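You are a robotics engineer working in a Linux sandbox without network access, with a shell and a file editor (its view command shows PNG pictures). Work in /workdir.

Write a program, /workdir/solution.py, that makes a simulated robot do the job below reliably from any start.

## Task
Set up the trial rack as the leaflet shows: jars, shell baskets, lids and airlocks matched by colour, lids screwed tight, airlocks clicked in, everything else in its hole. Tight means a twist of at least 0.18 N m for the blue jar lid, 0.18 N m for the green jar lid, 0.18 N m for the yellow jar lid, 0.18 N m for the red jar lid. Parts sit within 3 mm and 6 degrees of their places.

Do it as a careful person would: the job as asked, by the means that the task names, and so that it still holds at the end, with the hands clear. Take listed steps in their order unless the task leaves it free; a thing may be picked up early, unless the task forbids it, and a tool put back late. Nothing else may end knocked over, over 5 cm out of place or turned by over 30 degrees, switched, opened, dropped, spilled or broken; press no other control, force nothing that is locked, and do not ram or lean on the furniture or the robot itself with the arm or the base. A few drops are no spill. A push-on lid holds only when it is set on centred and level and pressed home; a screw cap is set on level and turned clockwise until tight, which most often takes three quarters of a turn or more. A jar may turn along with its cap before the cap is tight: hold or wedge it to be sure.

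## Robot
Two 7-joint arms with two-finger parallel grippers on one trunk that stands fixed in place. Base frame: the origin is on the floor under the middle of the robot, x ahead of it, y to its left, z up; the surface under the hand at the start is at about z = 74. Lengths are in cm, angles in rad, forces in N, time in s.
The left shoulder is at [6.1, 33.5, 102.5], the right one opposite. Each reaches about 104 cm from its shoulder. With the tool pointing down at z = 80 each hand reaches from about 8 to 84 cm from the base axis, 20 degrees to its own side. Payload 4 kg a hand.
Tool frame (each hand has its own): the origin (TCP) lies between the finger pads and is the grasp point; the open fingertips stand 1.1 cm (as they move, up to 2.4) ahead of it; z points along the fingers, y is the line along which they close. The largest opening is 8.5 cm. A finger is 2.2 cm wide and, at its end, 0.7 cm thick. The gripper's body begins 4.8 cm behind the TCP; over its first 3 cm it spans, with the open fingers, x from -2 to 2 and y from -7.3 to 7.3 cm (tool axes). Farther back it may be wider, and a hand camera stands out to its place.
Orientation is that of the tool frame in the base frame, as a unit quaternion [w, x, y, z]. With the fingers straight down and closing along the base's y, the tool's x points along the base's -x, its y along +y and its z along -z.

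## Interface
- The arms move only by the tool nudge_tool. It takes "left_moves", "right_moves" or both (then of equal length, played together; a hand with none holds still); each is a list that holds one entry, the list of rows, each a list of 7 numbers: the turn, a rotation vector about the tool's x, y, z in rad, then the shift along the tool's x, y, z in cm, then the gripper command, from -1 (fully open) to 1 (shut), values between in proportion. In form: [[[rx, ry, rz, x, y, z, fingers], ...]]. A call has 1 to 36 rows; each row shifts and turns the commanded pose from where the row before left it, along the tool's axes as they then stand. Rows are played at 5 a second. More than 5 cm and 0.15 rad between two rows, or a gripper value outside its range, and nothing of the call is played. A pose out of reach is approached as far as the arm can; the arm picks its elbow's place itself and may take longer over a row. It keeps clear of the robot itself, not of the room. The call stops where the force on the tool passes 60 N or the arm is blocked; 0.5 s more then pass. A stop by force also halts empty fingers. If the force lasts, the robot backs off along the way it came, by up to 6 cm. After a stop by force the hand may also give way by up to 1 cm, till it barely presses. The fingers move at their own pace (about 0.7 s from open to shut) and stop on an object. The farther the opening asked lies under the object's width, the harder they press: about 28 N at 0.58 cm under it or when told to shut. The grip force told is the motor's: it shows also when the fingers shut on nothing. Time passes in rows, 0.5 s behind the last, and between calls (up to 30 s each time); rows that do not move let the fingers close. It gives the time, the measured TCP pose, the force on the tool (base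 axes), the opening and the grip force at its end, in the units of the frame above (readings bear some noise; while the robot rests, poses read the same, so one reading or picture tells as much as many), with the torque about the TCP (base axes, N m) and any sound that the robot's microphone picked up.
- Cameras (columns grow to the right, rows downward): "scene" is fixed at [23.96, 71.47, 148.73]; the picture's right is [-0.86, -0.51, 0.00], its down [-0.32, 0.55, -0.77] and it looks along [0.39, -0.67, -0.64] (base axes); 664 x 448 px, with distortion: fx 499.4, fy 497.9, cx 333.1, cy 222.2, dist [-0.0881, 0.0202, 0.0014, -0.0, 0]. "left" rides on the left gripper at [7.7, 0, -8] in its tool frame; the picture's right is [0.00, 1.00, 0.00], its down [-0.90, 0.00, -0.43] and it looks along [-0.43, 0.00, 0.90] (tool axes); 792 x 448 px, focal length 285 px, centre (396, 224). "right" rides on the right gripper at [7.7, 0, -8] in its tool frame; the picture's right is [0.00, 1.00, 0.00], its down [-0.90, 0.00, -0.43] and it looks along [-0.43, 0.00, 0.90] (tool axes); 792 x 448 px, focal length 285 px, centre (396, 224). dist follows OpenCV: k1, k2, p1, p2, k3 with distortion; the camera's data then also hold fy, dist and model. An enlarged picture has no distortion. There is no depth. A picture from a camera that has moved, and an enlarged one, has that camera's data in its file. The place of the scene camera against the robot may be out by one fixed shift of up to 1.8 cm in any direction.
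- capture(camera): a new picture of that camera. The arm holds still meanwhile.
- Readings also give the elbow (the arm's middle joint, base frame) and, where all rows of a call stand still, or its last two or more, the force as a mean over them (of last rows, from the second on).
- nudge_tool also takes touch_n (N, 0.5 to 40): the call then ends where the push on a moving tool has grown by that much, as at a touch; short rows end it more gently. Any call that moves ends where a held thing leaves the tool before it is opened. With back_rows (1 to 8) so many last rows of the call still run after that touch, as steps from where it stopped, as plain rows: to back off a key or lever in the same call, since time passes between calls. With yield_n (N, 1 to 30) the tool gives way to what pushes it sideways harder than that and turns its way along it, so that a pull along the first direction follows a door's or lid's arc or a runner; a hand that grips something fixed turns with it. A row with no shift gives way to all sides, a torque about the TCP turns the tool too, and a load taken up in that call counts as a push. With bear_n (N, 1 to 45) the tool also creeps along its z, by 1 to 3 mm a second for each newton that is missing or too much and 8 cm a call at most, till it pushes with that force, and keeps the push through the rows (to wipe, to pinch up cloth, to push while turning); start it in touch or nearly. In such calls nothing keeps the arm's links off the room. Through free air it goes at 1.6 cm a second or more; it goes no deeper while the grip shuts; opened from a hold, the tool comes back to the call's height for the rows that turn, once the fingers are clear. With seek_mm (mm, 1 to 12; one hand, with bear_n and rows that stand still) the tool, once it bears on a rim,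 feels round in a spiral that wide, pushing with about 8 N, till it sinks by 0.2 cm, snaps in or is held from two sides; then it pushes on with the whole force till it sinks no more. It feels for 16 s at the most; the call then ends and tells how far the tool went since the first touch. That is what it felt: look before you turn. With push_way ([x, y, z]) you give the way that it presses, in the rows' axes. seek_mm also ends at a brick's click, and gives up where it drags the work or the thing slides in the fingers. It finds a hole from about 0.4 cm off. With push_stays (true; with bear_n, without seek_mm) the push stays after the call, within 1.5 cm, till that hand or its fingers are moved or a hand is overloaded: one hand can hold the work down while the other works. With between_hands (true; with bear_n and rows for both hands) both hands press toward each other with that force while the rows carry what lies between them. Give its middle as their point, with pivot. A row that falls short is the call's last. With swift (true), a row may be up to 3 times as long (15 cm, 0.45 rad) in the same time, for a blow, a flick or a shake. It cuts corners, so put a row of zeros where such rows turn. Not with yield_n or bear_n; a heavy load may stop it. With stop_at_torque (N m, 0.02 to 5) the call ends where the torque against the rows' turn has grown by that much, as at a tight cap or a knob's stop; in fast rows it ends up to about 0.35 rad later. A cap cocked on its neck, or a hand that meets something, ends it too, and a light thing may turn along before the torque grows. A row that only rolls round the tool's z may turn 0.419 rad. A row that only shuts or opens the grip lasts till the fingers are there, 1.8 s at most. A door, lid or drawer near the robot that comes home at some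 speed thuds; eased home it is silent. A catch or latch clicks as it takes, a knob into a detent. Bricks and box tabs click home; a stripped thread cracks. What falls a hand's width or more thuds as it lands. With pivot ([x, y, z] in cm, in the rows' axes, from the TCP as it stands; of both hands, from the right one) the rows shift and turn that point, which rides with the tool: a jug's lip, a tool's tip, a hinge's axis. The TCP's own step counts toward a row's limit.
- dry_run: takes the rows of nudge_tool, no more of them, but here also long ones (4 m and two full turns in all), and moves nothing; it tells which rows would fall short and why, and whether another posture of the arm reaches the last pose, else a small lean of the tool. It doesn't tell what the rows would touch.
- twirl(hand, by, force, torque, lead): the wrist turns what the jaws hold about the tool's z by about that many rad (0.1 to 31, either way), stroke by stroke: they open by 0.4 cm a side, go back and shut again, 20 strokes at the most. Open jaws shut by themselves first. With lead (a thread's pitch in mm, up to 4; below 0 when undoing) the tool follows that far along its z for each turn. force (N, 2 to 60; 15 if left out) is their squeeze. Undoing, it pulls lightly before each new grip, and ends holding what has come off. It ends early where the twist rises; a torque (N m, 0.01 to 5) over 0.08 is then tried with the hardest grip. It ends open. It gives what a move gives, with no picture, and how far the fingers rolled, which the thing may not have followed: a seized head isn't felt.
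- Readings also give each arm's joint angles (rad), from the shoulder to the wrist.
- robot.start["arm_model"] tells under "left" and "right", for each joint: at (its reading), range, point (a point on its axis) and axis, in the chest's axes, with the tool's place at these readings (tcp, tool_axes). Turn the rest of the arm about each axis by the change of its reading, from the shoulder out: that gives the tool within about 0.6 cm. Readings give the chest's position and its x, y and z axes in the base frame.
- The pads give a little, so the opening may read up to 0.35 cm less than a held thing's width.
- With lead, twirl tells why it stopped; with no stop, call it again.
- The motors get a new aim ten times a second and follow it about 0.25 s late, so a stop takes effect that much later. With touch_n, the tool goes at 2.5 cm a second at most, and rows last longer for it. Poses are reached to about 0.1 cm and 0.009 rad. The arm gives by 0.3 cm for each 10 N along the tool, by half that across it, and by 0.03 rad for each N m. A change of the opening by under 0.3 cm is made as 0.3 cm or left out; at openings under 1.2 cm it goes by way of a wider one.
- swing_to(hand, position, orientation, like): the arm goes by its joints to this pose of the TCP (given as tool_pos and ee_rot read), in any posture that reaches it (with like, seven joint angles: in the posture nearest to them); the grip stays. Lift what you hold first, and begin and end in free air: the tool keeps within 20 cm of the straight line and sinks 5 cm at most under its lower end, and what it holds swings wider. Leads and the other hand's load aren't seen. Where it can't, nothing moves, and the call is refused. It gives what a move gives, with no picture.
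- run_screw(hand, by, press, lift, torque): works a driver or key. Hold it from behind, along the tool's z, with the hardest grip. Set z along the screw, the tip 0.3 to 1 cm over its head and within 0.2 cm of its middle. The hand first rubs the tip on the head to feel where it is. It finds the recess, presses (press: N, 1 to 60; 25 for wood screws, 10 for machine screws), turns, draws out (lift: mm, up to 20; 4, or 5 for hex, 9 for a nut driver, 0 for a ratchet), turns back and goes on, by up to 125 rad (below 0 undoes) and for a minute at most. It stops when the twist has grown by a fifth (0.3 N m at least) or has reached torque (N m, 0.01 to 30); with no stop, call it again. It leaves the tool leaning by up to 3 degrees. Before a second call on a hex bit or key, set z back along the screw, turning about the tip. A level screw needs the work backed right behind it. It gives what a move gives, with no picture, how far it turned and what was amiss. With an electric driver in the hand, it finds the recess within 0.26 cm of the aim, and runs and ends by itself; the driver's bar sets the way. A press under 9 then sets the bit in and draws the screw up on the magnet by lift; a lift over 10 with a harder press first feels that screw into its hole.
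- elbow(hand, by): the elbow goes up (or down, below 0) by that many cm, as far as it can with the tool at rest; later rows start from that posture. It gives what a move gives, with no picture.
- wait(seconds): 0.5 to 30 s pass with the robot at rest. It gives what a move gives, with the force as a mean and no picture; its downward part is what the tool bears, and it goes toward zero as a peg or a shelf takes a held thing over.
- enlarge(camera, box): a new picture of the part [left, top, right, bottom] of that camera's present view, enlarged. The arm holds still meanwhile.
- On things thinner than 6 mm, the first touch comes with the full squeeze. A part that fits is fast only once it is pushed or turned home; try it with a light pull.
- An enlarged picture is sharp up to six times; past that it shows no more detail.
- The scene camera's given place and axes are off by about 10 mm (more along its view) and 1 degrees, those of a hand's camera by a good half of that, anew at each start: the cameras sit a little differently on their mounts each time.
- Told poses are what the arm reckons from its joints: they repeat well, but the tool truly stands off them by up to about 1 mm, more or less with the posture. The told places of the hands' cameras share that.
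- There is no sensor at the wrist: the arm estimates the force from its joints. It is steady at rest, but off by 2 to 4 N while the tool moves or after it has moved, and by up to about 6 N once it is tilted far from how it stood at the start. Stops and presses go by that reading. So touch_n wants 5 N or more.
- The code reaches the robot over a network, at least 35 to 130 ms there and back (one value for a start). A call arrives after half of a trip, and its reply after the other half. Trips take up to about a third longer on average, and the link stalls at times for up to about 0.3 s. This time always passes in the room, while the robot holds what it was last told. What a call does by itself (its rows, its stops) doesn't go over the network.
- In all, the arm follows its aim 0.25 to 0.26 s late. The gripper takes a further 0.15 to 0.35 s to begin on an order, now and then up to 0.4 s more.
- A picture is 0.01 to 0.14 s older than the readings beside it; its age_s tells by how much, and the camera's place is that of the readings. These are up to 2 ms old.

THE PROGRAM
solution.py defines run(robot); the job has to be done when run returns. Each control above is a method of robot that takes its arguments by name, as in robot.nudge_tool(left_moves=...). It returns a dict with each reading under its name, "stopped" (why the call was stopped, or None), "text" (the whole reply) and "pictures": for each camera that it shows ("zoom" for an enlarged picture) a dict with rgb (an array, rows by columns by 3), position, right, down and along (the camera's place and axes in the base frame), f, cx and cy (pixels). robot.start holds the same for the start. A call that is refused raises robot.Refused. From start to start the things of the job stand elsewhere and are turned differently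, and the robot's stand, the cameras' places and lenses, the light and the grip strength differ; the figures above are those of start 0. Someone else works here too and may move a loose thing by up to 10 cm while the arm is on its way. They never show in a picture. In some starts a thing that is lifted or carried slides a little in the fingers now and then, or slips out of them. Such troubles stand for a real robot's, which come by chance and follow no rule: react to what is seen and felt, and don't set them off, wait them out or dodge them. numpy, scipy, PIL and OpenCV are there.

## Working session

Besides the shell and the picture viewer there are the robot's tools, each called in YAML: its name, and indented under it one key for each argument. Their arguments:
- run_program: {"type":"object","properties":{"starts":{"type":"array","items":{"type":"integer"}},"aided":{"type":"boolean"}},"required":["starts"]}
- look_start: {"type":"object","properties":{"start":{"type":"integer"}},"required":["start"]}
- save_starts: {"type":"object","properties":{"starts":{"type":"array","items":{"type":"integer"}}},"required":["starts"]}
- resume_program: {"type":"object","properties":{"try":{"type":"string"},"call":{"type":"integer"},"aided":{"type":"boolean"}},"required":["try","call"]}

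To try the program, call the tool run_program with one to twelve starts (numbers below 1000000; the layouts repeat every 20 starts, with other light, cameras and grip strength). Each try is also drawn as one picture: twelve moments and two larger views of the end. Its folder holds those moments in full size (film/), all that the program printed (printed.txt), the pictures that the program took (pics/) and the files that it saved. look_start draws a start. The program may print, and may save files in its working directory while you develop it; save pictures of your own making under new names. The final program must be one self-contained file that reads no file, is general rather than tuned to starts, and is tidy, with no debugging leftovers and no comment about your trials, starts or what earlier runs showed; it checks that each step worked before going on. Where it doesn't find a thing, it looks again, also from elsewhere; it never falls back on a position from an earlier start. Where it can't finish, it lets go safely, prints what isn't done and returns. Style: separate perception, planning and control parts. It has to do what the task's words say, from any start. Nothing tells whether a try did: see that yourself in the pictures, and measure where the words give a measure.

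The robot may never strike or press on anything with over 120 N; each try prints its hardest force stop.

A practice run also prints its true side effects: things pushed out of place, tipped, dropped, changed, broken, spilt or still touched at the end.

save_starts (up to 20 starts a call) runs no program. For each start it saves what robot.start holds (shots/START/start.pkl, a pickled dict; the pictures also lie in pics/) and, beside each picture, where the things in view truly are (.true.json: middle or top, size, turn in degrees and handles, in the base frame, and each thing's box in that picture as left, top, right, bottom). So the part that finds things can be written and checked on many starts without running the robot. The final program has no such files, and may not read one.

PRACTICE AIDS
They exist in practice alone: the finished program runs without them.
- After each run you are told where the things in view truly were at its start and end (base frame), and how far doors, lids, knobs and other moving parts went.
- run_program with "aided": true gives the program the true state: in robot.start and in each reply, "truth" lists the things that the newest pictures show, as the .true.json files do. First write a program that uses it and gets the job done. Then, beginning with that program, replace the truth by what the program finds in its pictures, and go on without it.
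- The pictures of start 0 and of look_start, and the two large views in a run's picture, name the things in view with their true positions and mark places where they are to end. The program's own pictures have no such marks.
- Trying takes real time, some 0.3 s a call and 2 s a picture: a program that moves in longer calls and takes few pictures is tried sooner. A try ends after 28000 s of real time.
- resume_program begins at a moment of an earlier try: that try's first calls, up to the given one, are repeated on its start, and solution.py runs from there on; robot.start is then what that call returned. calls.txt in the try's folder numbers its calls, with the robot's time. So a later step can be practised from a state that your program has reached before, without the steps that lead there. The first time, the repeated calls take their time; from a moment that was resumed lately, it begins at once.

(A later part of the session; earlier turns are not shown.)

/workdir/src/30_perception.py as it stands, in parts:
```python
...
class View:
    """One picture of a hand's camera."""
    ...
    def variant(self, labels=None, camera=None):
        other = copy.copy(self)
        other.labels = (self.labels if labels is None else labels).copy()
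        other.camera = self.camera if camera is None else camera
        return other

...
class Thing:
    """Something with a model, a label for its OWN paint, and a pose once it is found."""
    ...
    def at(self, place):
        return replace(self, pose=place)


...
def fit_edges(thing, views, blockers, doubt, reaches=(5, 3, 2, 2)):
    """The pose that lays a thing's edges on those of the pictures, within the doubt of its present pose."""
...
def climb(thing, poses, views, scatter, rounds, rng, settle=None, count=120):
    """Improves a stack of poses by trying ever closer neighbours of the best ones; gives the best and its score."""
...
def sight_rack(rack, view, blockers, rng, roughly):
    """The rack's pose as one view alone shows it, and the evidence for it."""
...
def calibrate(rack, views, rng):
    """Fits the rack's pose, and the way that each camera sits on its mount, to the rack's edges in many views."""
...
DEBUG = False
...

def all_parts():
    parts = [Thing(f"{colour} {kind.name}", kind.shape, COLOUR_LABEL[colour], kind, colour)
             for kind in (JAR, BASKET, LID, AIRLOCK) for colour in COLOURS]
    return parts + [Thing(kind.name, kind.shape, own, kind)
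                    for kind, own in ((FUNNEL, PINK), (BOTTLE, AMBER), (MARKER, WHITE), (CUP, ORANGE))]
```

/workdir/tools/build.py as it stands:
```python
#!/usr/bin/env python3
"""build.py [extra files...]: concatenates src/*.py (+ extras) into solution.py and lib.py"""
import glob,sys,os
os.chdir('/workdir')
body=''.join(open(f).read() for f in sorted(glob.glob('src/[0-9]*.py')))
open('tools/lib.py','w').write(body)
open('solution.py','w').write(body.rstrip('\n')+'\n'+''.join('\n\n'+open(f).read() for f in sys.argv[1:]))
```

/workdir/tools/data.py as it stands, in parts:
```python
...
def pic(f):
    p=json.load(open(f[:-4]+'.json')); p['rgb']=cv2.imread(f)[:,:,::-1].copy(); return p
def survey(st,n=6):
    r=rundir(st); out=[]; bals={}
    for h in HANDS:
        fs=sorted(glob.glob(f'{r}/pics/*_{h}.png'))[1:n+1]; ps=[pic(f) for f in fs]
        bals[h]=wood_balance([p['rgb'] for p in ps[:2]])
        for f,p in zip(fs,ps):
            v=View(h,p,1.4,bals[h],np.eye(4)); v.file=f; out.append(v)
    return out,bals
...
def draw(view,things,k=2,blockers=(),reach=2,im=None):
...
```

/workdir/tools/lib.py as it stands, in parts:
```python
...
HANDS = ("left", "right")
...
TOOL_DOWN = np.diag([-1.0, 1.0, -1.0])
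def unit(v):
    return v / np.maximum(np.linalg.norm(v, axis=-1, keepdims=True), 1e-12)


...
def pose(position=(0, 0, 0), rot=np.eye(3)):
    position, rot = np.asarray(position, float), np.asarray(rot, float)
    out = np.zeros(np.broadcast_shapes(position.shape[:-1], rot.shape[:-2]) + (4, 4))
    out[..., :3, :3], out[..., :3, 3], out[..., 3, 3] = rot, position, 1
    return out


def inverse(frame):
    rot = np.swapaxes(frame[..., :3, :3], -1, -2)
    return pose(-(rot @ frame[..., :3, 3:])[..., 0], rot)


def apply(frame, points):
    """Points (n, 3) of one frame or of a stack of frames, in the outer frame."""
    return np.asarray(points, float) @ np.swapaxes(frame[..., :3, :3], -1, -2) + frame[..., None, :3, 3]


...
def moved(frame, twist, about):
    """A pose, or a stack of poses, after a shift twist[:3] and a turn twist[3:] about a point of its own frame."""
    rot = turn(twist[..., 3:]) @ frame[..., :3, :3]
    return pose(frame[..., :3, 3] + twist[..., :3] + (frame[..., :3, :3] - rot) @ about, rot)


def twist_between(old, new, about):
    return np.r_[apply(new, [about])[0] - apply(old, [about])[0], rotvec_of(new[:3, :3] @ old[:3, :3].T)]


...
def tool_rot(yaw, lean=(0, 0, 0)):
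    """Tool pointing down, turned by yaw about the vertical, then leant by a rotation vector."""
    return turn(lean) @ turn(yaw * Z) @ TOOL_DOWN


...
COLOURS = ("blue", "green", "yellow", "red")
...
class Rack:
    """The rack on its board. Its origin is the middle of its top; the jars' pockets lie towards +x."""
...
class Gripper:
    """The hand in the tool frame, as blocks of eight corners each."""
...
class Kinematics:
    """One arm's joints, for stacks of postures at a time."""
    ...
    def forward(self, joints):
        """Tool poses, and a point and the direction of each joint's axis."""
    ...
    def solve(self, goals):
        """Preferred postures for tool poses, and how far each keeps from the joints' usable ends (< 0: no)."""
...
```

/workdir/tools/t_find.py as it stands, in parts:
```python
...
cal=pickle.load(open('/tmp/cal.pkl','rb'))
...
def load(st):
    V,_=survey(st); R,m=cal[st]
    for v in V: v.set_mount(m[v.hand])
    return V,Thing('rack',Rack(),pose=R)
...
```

View /tmp/a.png

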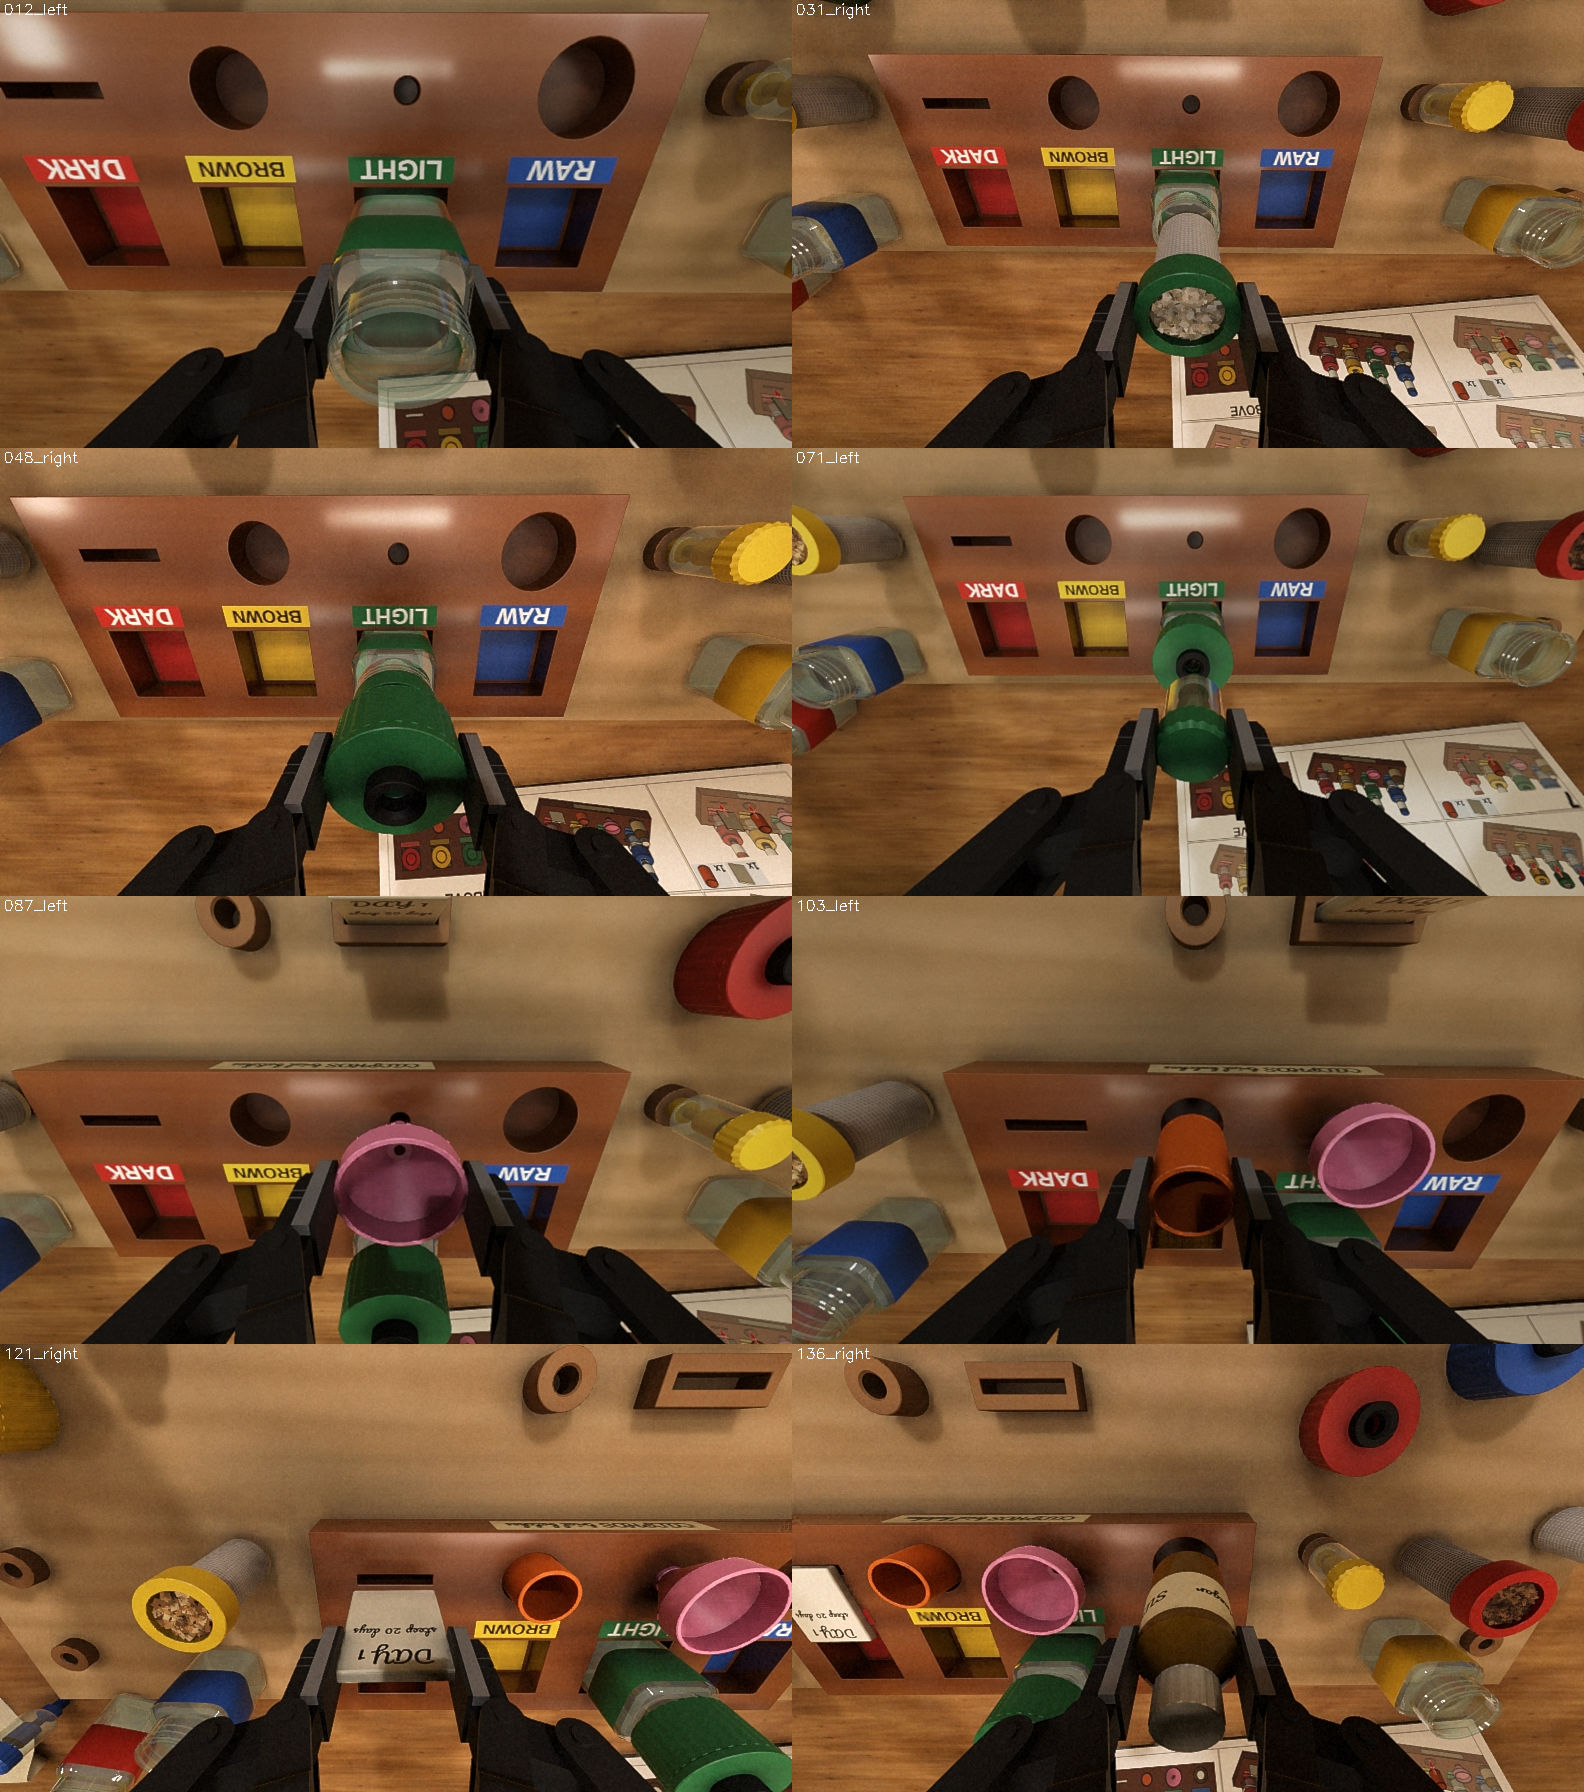

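```bash
cd /workdir && python3 - <<'E'
p='src/30_perception.py'; s=open(p).read()
s=s.replace('''def all_parts():''','''def fit_held(thing, view, rng):
    """How a part sits between the pads, from the hand's own picture; both poses are in the tool frame.

    The pads fix it sideways, but it may have slid along them or swivelled between them.
    """
    view = view.variant(view.all_labels, inverse(view.tool) @ view.camera)
    firm, firm_evidence = fit_edges(thing, [view], [], np.array([0.15, 0.12, 0.1, 0.008, 0.015, 0.01]), (5, 3, 2, 2))
    fits = [(firm_evidence.support + 0.06, firm)]
    twists = rng.normal(size=(400, 6)) * [0.7, 0, 1.0, 0, 0.25, 0]
    coloured, _ = climb(thing, moved(thing.pose, twists, thing.model.middle), [view], np.array([0.3, 0, 0.4, 0, 0.1, 0]), 5, rng)
    for start in (firm, coloured):
        for reaches in ((9, 6, 4), (3, 2, 2)):
            start, evidence = fit_edges(thing.at(start), [view], [], np.array([0.5, 0.1, 0.5, 0.006, 0.12, 0.01]), reaches)
        fits.append((evidence.support, start))
    if DEBUG: print([round(float(f[0]), 2) for f in fits], end=" ")
    return max(fits, key=lambda fit: fit[0])[::-1]


def all_parts():''')
open(p,'w').write(s)
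E
python3 tools/build.py; cd tools; export OMP_NUM_THREADS=1; cat > t_held.py <<'E'
from t_find import *
lib.DEBUG=True
rng=np.random.default_rng(0)
V,bal=survey('010_start0',5); rack=Thing('rack',Rack(),pose=pose([59,-5,77.9])); rack.pose,M,n=calibrate(rack,V,rng); print(rack.pose[:3,3],n)
P={p.name:p for p in all_parts()}; tiles=[]
for f,n,h,w in (('012_left','green jar',6.0,5),('031_right','green basket',8.1,4.3),('048_right','green lid',3.1,5.4),('071_left','green airlock',6.4,3),('087_left','funnel',6.4,5.2),('103_left','cup',5.1,3.4),('121_right','marker',6.1,4.5),('136_right','bottle',7.6,4.2)):
    hand=f[4:]; v=View(hand,pic(f'/workdir/runs/006_start0/pics/{f}.png'),w,bal[hand],M[hand])
    t=P[n].at(pose([0,0,h],TOOL_DOWN)); t0=time.time()
    pl,sup=fit_held(t,v,rng); print(n,'%.2f'%(time.time()-t0),twist_between(t.pose,pl,0*X),'foot',(v.tool@pl)[:3,3])
    held=t.at(v.tool@pl); rp,ev=sight_rack(rack,v,[held],rng,False); print('      rack',twist_between(rack.pose,rp,0*X),round(ev.support,2),ev.fitting)
    for tw in ([0,0,-.3,0,0,0],[.3,0,-.8,0,0,0],[0,0,-.2,0,.1,0],[-.5,0,0,0,-.25,0],[.15,0,0,0,0,0]):
        print('      ',end=''); p2,s2=fit_held(t.at(moved(pl,np.array(tw,float),h*Z)),v,rng); print(tw,twist_between(pl,p2,0*X))
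    tiles.append(draw(v.variant(v.all_labels),[held],2)[330:800,590:990])
cv2.imwrite('/tmp/a.png',np.vstack([np.hstack(tiles[:4]),np.hstack(tiles[4:])]))
E
python3 t_held.py
```

```text
[58.88  -4.999 77.89 ] 5
[0.67, 0.89, 0.89] green jar 0.09 [ 0.024  0.022  0.594 -0.001  0.032  0.005] foot [61.801 -0.767 78.403]
      rack [-0.027  0.031 -0.005  0.001  0.     0.   ] 0.96 397
      [0.89, 0.89, 0.74] [0, 0, -0.3, 0, 0, 0] [ 0.026  0.002 -0.171  0.    -0.005  0.002]
      [0.7, 0.89, 0.71] [0.3, 0, -0.8, 0, 0, 0] [-0.     0.008  0.001 -0.001  0.    -0.   ]
      [0.92, 0.89, 0.89] [0, 0, -0.2, 0, 0.1, 0] [ 0.435  0.003 -0.209 -0.002  0.083 -0.001]
      [0.67, 0.63, 0.71] [-0.5, 0, 0, 0, -0.25, 0] [-0.228 -0.058  0.96   0.     0.045 -0.002]
      [0.92, 0.89, 0.86] [0.15, 0, 0, 0, 0, 0] [ 0.015  0.003 -0.013 -0.    -0.001 -0.001]
[0.98, 0.89, 0.9] green basket 0.07 [ 0.008 -0.053  0.04   0.006  0.004 -0.   ] foot [61.703 -0.774 84.405]
      rack [ 0.011 -0.074  0.033 -0.001  0.     0.   ] 0.94 435
      [0.67, 0.89, 0.89] [0, 0, -0.3, 0, 0, 0] [-0.095 -0.001  0.032 -0.002 -0.012 -0.   ]
      [0.55, 0.64, 0.89] [0.3, 0, -0.8, 0, 0, 0] [-0.102  0.008  0.038 -0.004 -0.013  0.   ]
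      [0.9, 0.89, 0.93] [0, 0, -0.2, 0, 0.1, 0] [ 0.01  -0.002  0.011 -0.001  0.002  0.   ]
      [0.61, 0.65, 0.89] [-0.5, 0, 0, 0, -0.25, 0] [-0.114  0.014  0.04  -0.005 -0.014 -0.   ]
      [0.94, 0.88, 0.89] [0.15, 0, 0, 0, 0, 0] [-0.062  0.007  0.017 -0.003 -0.012 -0.   ]
[0.75, 0.8, 0.83] green lid 0.08 [-0.054 -0.018 -0.043 -0.003  0.017  0.   ] foot [61.886 -0.703 85.938]
      rack [ 0.031 -0.055  0.1   -0.     0.     0.001] 0.96 434
      [0.65, 0.8, 0.82] [0, 0, -0.3, 0, 0, 0] [ 0.004 -0.005 -0.002  0.     0.     0.   ]
      [0.63, 0.6, 0.82] [0.3, 0, -0.8, 0, 0, 0] [ 0.004 -0.004 -0.002  0.     0.     0.   ]
      [0.75, 0.81, 0.84] [0, 0, -0.2, 0, 0.1, 0] [-0.006  0.001  0.004 -0.001 -0.     0.   ]
      [0.71, 0.64, 0.82] [-0.5, 0, 0, 0, -0.25, 0] [-0.002 -0.002  0.001 -0.     0.     0.   ]
      [0.74, 0.8, 0.82] [0.15, 0, 0, 0, 0, 0] [-0.002 -0.001  0.001 -0.001 -0.     0.   ]
[0.79, 0.71, 0.54] green airlock 0.10 [ 0.015  0.01   0.151 -0.001 -0.007 -0.   ] foot [61.655 -0.876 88.383]
      rack [-0.045  0.001 -0.021  0.002 -0.    -0.   ] 0.92 440
      [0.41, 0.75, 0.64] [0, 0, -0.3, 0, 0, 0] [-0.343  0.018  0.127 -0.001 -0.049  0.   ]
      [0.37, 0.53, 0.59] [0.3, 0, -0.8, 0, 0, 0] [ 0.344  0.043  0.43  -0.003  0.101  0.001]
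      [0.77, 0.66, 0.7] [0, 0, -0.2, 0, 0.1, 0] [ 0.597  0.003 -0.154  0.002  0.088 -0.   ]
      [0.64, 0.55, 0.78] [-0.5, 0, 0, 0, -0.25, 0] [-0.067  0.036  0.927 -0.002  0.216  0.001]
      [0.77, 0.74, 0.68] [0.15, 0, 0, 0, 0, 0] [ 0.045  0.     0.027 -0.     0.005 -0.   ]
[0.71, 0.92, 0.93] funnel 0.09 [-0.012  0.006  0.2    0.001 -0.008 -0.   ] foot [54.42  -0.537 79.053]
      rack [-0.025  0.012  0.009  0.001  0.     0.   ] 0.95 283
      [0.55, 0.93, 0.75] [0, 0, -0.3, 0, 0, 0] [ 0.005 -0.001 -0.002 -0.     0.001  0.   ]
      [0.49, 0.61, 0.8] [0.3, 0, -0.8, 0, 0, 0] [-0.244 -0.01   0.085  0.001 -0.042  0.   ]
      [0.69, 0.69, 0.82] [0, 0, -0.2, 0, 0.1, 0] [-0.206 -0.014  0.079  0.002 -0.033  0.   ]
      [0.51, 0.54, 0.75] [-0.5, 0, 0, 0, -0.25, 0] [-0.427 -0.014  0.134  0.003 -0.074  0.   ]
      [0.88, 0.94, 0.8] [0.15, 0, 0, 0, 0, 0] [ 0.002 -0.    -0.003  0.    -0.     0.   ]
[0.79, 0.83, 0.52] cup 0.05 [ 0.099  0.02  -0.191 -0.006 -0.005 -0.   ] foot [54.335 -8.959 79.966]
      rack [-0.017  0.06  -0.013  0.001  0.     0.   ] 0.89 278
      [0.7, 0.69, 0.59] [0, 0, -0.3, 0, 0, 0] [ 0.098 -0.002 -0.231 -0.001  0.036 -0.   ]
      [0.54, 0.5, 0.53] [0.3, 0, -0.8, 0, 0, 0] [ 0.355 -0.007 -0.855 -0.001  0.002 -0.   ]
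      [0.57, 0.69, 0.49] [0, 0, -0.2, 0, 0.1, 0] [-0.011  0.009  0.176  0.001  0.066 -0.   ]
      [0.46, 0.48, 0.66] [-0.5, 0, 0, 0, -0.25, 0] [ 0.008  0.013  0.364  0.     0.165 -0.   ]
      [0.59, 0.82, 0.51] [0.15, 0, 0, 0, 0, 0] [ 0.001 -0.    -0.003 -0.    -0.     0.   ]
[0.67, 0.9, 0.78] marker 0.04 [ 0.204 -0.128  0.2    0.023  0.045 -0.003] foot [ 54.344 -17.578  79.68 ]
      rack [ 0.016 -0.026  0.067 -0.001  0.001  0.   ] 0.81 247
      [0.66, 0.64, 0.82] [0, 0, -0.3, 0, 0, 0] [-0.001 -0.027  1.078  0.002 -0.008  0.001]
      [0.65, 0.63, 0.74] [0.3, 0, -0.8, 0, 0, 0] [ 0.496  0.001  1.121 -0.003  0.084  0.009]
      [0.67, 0.87, 0.82] [0, 0, -0.2, 0, 0.1, 0] [ 0.055  0.002 -0.001 -0.001  0.012  0.002]
      [0.72, 0.77, 0.69] [-0.5, 0, 0, 0, -0.25, 0] [-2.688  0.041  0.353 -0.014 -0.252 -0.009]
      [0.92, 0.91, 0.79] [0.15, 0, 0, 0, 0, 0] [ 0.063 -0.001  0.022 -0.     0.009 -0.   ]
[0.95, 0.79, 0.64] bottle 0.08 [ 0.131 -0.019 -0.025  0.     0.009  0.   ] foot [54.459  8.124 80.041]
      rack [ 0.001 -0.017  0.085  0.001 -0.007 -0.001] 0.71 223
      [0.81, 0.84, 0.61] [0, 0, -0.3, 0, 0, 0] [ 0.152 -0.012 -0.313  0.001 -0.001 -0.   ]
      [0.69, 0.77, 0.65] [0.3, 0, -0.8, 0, 0, 0] [ 0.259  0.022 -0.63  -0.005 -0.013  0.   ]
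      [0.67, 0.82, 0.71] [0, 0, -0.2, 0, 0.1, 0] [ 0.171 -0.012 -0.295  0.001  0.003  0.   ]
      [0.63, 0.7, 0.61] [-0.5, 0, 0, 0, -0.25, 0] [-2.277 -0.001 -0.444 -0.001 -0.279 -0.   ]
      [0.85, 0.79, 0.62] [0.15, 0, 0, 0, 0, 0] [ 0.07  -0.007 -0.053 -0.    -0.004  0.   ]
```

View /tmp/a.png

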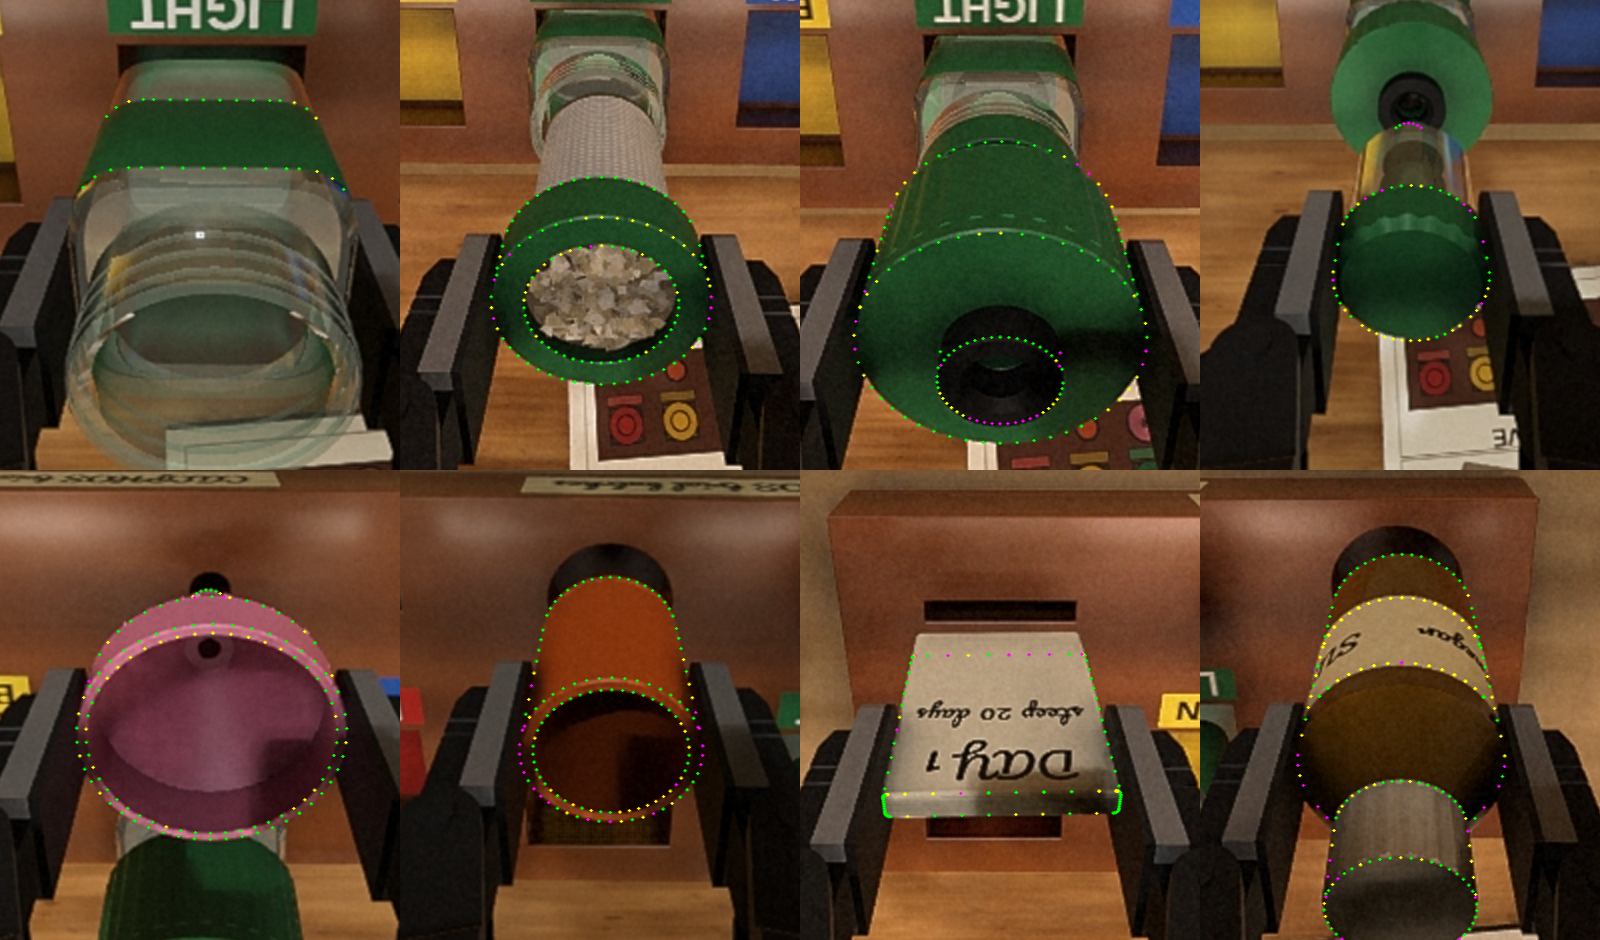

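```bash
cd /workdir/tools; export OMP_NUM_THREADS=1; cat > t_reach.py <<'E'
from t_find import *
S=pickle.load(open('/workdir/shots/0/start.pkl','rb')); K={h:Kinematics(h,S) for h in HANDS}
for st in range(20,40):
    R=cal[st][0]; out=[]
    S=pickle.load(open(f'/workdir/shots/{st-20}/start.pkl','rb')); K={h:Kinematics(h,S) for h in HANDS}
    for c in COLOURS:
        p=apply(R,[Rack.POCKETS[c]])[0]; p[2]=86.3+31
        out.append(min(np.linalg.norm(p-K[h].shoulder) for h in HANDS))
    print(st,R[:2,3].round(1),np.round(out,1),K['left'].shoulder.round(1))
k=K['left']
for q4 in (0,0.1,0.2,0.3,0.4,.5):
    T,_,_=k.forward(np.array([[0,0.7,0,q4,0,1.4,0]])); print(q4,np.linalg.norm(T[0,:3,3]-31*T[0,:3,2]-k.shoulder))
# spotter
for dx,dy,z,yaw,lean in ((-14,46,103,25,20),(-18,44,102,35,20),(-20,42,100,45,15),(-16,44,100,10,20),(-20,42,100,60,20)):
    ms=[]
    for rx in (48,59,70):
      for ry in (-12,0,12):
        T=pose([rx+dx,ry+dy,z],tool_rot(np.radians(yaw),np.radians(lean)*unit(np.cross(-Z,[-dx,-dy,0]))))
        q,m=k.solve(T); ms.append(m[0])
    cam=T@Gripper.CAMERA; pts=np.array([[3,12.75,0],[3,-12.75,0],[3,12.75,14],[3,-12.75,14],[-4.4,13,0],[-4.4,-13,0]])+[rx,ry,77.9]
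    l=apply(inverse(cam),pts); print((dx,dy,z,yaw,lean),np.round(ms,2),cam[:3,3]-[rx,ry,77.9],(l[:,:2]/l[:,2:]*285+[396,224]).round().tolist())
E
python3 t_reach.py
```

```text
20 [59. -5.] [63.3 65.7 62.  59.3] [  6.1  33.5 102.5]
21 [59.  -0.1] [61.6 65.  65.  61.7] [  6.   33.6 102.5]
22 [58.9 -5.1] [63.2 66.2 62.5 59.7] [  6.2  33.5 102.5]
23 [59.   0.1] [61.6 65.  65.  61.7] [  5.9  33.6 102.5]
24 [54.1  4.9] [55.9 58.8 62.8 59.2] [  5.6  33.4 102.5]
25 [53.9 -5. ] [58.9 62.1 58.1 55.1] [  6.   33.5 102.5]
26 [59.  -5.1] [63.4 66.7 63.  60.3] [  6.1  33.5 102.5]
27 [69.  -9.9] [74.1 72.9 70.1 68.3] [  6.2  33.5 102.5]
28 [54.  10.1] [54.5 56.7 60.1 61.4] [  5.7  33.4 102.5]
29 [48.9  0. ] [52.6 56.5 56.6 52.8] [  5.9  33.5 102.5]
30 [59.1  4.9] [60.4 63.2 66.9 63.5] [  5.7  33.4 102.5]
31 [63.9 -5. ] [67.7 71.  67.5 65. ] [  6.   33.6 102.5]
32 [54.1 10. ] [54.6 56.9 60.3 61.4] [  5.7  33.4 102.5]
33 [54.1  5.1] [55.5 58.5 62.5 59.3] [  5.9  33.5 102.5]
34 [59. -0.] [61.5 64.9 64.9 61.5] [  6.   33.5 102.5]
35 [54.1 -4.9] [59.  62.2 58.1 55.2] [  6.1  33.6 102.5]
36 [ 49.1 -10. ] [57.  56.  52.4 49.9] [  6.3  33.4 102.5]
37 [59.   5.1] [60.1 62.9 66.6 63.5] [  5.9  33.5 102.5]
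38 [69.1 -5. ] [72.5 75.5 72.2 69.8] [  5.9  33.5 102.5]
39 [59. -5.] [63.4 66.1 62.3 59.6] [  6.   33.5 102.5]
0 73.52084181966859
0.1 73.43402770754261
0.2 73.16756365259754
0.3 72.7221584766758
0.4 72.09899841436967
0.5 71.29974616510457
(-14, 46, 103, 25, 20) [-0.14  0.02  0.09 -0.14 -0.26 -0.14  0.05 -0.13 -0.28] [-21.825  45.426  33.026] [[225.0, 163.0], [106.0, 88.0], [119.0, 185.0], [-32.0, 82.0], [233.0, 119.0], [101.0, 39.0]]
(-18, 44, 102, 35, 20) [-0.16  0.01  0.04 -0.04 -0.25 -0.23  0.19 -0.01 -0.15] [-25.412  42.207  32.239] [[215.0, 156.0], [94.0, 52.0], [99.0, 173.0], [-65.0, 28.0], [229.0, 115.0], [95.0, 1.0]]
(-20, 42, 100, 45, 15) [-0.15 -0.16 -0.11  0.26 -0.02 -0.16  0.48  0.24  0.06] [-26.398  38.492  30.535] [[165.0, 136.0], [10.0, -21.0], [6.0, 145.0], [-253.0, -100.0], [188.0, 93.0], [17.0, -85.0]]
(-16, 44, 100, 10, 20) [ 0.18  0.36  0.42 -0.15  0.05  0.16 -0.22 -0.17 -0.02] [-24.525  45.166  29.197] [[242.0, 223.0], [126.0, 179.0], [150.0, 276.0], [12.0, 213.0], [237.0, 180.0], [109.0, 138.0]]
(-20, 42, 100, 60, 20) [-0.06 -0.25 -0.27  0.37  0.13  0.02  0.62  0.4   0.25] [-25.161  38.027  31.154] [[192.0, 83.0], [85.0, -110.0], [33.0, 45.0], [-152.0, -267.0], [229.0, 50.0], [113.0, -165.0]]
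```

```bash
cd /workdir; ls runs/*/pics/*zoom*.json | head -3; f=$(ls runs/*/pics/*zoom*.json | tail -1); cat $f; echo; python3 - <<'E'
import pickle,glob
seen=set()
for f in sorted(glob.glob('runs/00[2-6]*/log.pkl')):
    for n,kw,r,p in pickle.load(open(f,'rb')):
        ex=[l for l in r.get('text','').split('\n') if not l.startswith(('left_','right_','chest','time_s','left joints','right joints'))]
        key=(n,str(r.get('stopped'))[:25],''.join(c for c in ' '.join(ex) if not c.isdigit())[:40])
        if key not in seen:
            seen.add(key); print(n,{k:v for k,v in kw.items() if 'moves' not in k},'| stopped:',r.get('stopped'),'|',ex[:4] if n!='capture' else '', [k for k in r if not k.startswith(('left_','right_','chest'))], {c:{k:v for k,v in q.items() if k in('f','cx','cy')} for c,q in p.items()})
E
```

```text
runs/002_start0/pics/001_zoom.json
runs/002_start0/pics/002_zoom.json
runs/002_start0/pics/003_zoom.json
{"position": [44.96, 19.55, 101.02], "right": [1.0, 0.0027, -0.0002], "down": [0.0002, 0.0007, 1.0], "along": [0.0027, -1.0, 0.0007], "f": 1283.5, "cx": 396.0, "cy": 224.0, "age_s": 0.043}
nudge_tool {} | stopped: None | [] ['stopped', 'text', 'time_s', "right joints allow a turn about the tool's z of", 'truth'] {}
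capture {'camera': 'left'} | stopped: None |  ['stopped', 'text', 'taken', 'truth'] {'left': {'f': 285.4, 'cx': 396.0, 'cy': 224.0}}
nudge_tool {} | stopped: None | ['left hand out of reach, approached as far as the arm can: row 7 (row 7: joint 4, 6 at its end (1 is at the shoulder); short by 1.5 cm and 0.087 rad)'] ['stopped', 'text', 'time_s', 'left hand out of reach, approached as far as the arm can', "left joints allow a turn about the tool's z of", 'truth'] {}
dry_run {} | stopped: None | ['left hand would fall short: row 1 (row 1: joint 4 at its end (1 is at the shoulder); short by 19.1 cm and 0.0 rad; no clear posture reaches the last pose from here)'] ['stopped', 'text', 'left hand would fall short', 'truth'] {}
dry_run {} | stopped: None | ['every row is in reach'] ['stopped', 'text', 'every row is in reach', 'truth'] {}
nudge_tool {'touch_n': 6} | stopped: stopped in row 9 (left hand): the force on the tool changed by as much as was asked; the commanded pose now lies on the row's line, as far along as the tool got | ["stopped in row 9 (left hand): the force on the tool changed by as much as was asked; the commanded pose now lies on the row's line, as far along as the tool got"] ['stopped', 'text', 'time_s', "left joints allow a turn about the tool's z of", 'stopped in row 9 (left hand)', 'truth'] {}
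nudge_tool {} | stopped: None | ['right hand out of reach, approached as far as the arm can: row 8 (row 8: joint 1 at its end (1 is at the shoulder); short by 1.4 cm and 0.0 rad)'] ['stopped', 'text', 'time_s', 'right hand out of reach, approached as far as the arm can', "right joints allow a turn about the tool's z of", 'truth'] {}
nudge_tool {} | stopped: None | ['heard: thud'] ['stopped', 'text', 'time_s', "right joints allow a turn about the tool's z of", 'heard', 'truth'] {}
swing_to {'hand': 'right', 'position': [43.0, -33.0, 107.7], 'orientation': [np.float64(0.0), np.float64(0.08715574274765815), np.float64(0.9961946980917454), np.float64(0.0)], 'like': [-0.4981511981661808, 0.1868605746010088, -0.6000000000000001, 1.5864119436923971, 0.10658894225050419, 1.4012804373776904, 2.855012765530949]} | stopped: None | [] ['stopped', 'text', 'time_s', 'truth'] {}
nudge_tool {'touch_n': 6} | stopped: stopped in row 15 (right hand): the force on the tool changed by as much as was asked; the commanded pose now lies on the row's line, as far along as the tool got | ["stopped in row 15 (right hand): the force on the tool changed by as much as was asked; the commanded pose now lies on the row's line, as far along as the tool got"] ['stopped', 'text', 'time_s', "right joints allow a turn about the tool's z of", 'stopped in row 15 (right hand)', 'truth'] {}
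nudge_tool {'touch_n': 6} | stopped: stopped in row 8 (right hand): the force on the tool changed by as much as was asked; the commanded pose now lies on the row's line, as far along as the tool got | ["stopped in row 8 (right hand): the force on the tool changed by as much as was asked; the commanded pose now lies on the row's line, as far along as the tool got"] ['stopped', 'text', 'time_s', "right joints allow a turn about the tool's z of", 'stopped in row 8 (right hand)', 'truth'] {}
twirl {'hand': 'right', 'by': 12, 'force': 15, 'torque': 0.25, 'lead': 3} | stopped: the twist at the wrist rose to the torque asked for | ['fingers rolled: 9.233', 'strokes: 5', 'stopped: the twist at the wrist rose to the torque asked for'] ['stopped', 'text', 'time_s', 'fingers rolled', 'strokes', 'truth'] {}
nudge_tool {'touch_n': 25} | stopped: stopped in row 25 (left hand): the force on the tool changed by as much as was asked; the commanded pose now lies on the row's line, as far along as the tool got | ['heard: snap', "stopped in row 25 (left hand): the force on the tool changed by as much as was asked; the commanded pose now lies on the row's line, as far along as the tool got"] ['stopped', 'text', 'time_s', "left joints allow a turn about the tool's z of", 'heard', 'stopped in row 25 (left hand)', 'truth'] {}
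nudge_tool {'touch_n': 6} | stopped: stopped in row 11 (left hand): the force on the tool changed by as much as was asked; the commanded pose now lies on the row's line, as far along as the tool got | ["stopped in row 11 (left hand): the force on the tool changed by as much as was asked; the commanded pose now lies on the row's line, as far along as the tool got"] ['stopped', 'text', 'time_s', "left joints allow a turn about the tool's z of", 'stopped in row 11 (left hand)', 'truth'] {}
nudge_tool {'touch_n': 6} | stopped: stopped in row 6 (right hand): the force on the tool changed by as much as was asked; the commanded pose now lies on the row's line, as far along as the tool got | ["stopped in row 6 (right hand): the force on the tool changed by as much as was asked; the commanded pose now lies on the row's line, as far along as the tool got"] ['stopped', 'text', 'time_s', "right joints allow a turn about the tool's z of", 'stopped in row 6 (right hand)', 'truth'] {}
nudge_tool {'touch_n': 6} | stopped: stopped in row 11 (right hand): the force on the tool changed by as much as was asked; the commanded pose now lies on the row's line, as far along as the tool got | ["stopped in row 11 (right hand): the force on the tool changed by as much as was asked; the commanded pose now lies on the row's line, as far along as the tool got"] ['stopped', 'text', 'time_s', "right joints allow a turn about the tool's z of", 'stopped in row 11 (right hand)', 'truth'] {}
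enlarge {'camera': 'scene', 'box': [300, 170, 420, 290]} | stopped: None | ['3.70 times; it has an f, cx and cy of its own'] ['stopped', 'text', '3.70 times; it has an f, cx and cy of its own', 'truth'] {'zoom': {'f': 1847.2, 'cx': 231.9, 'cy': 194.6}}
```

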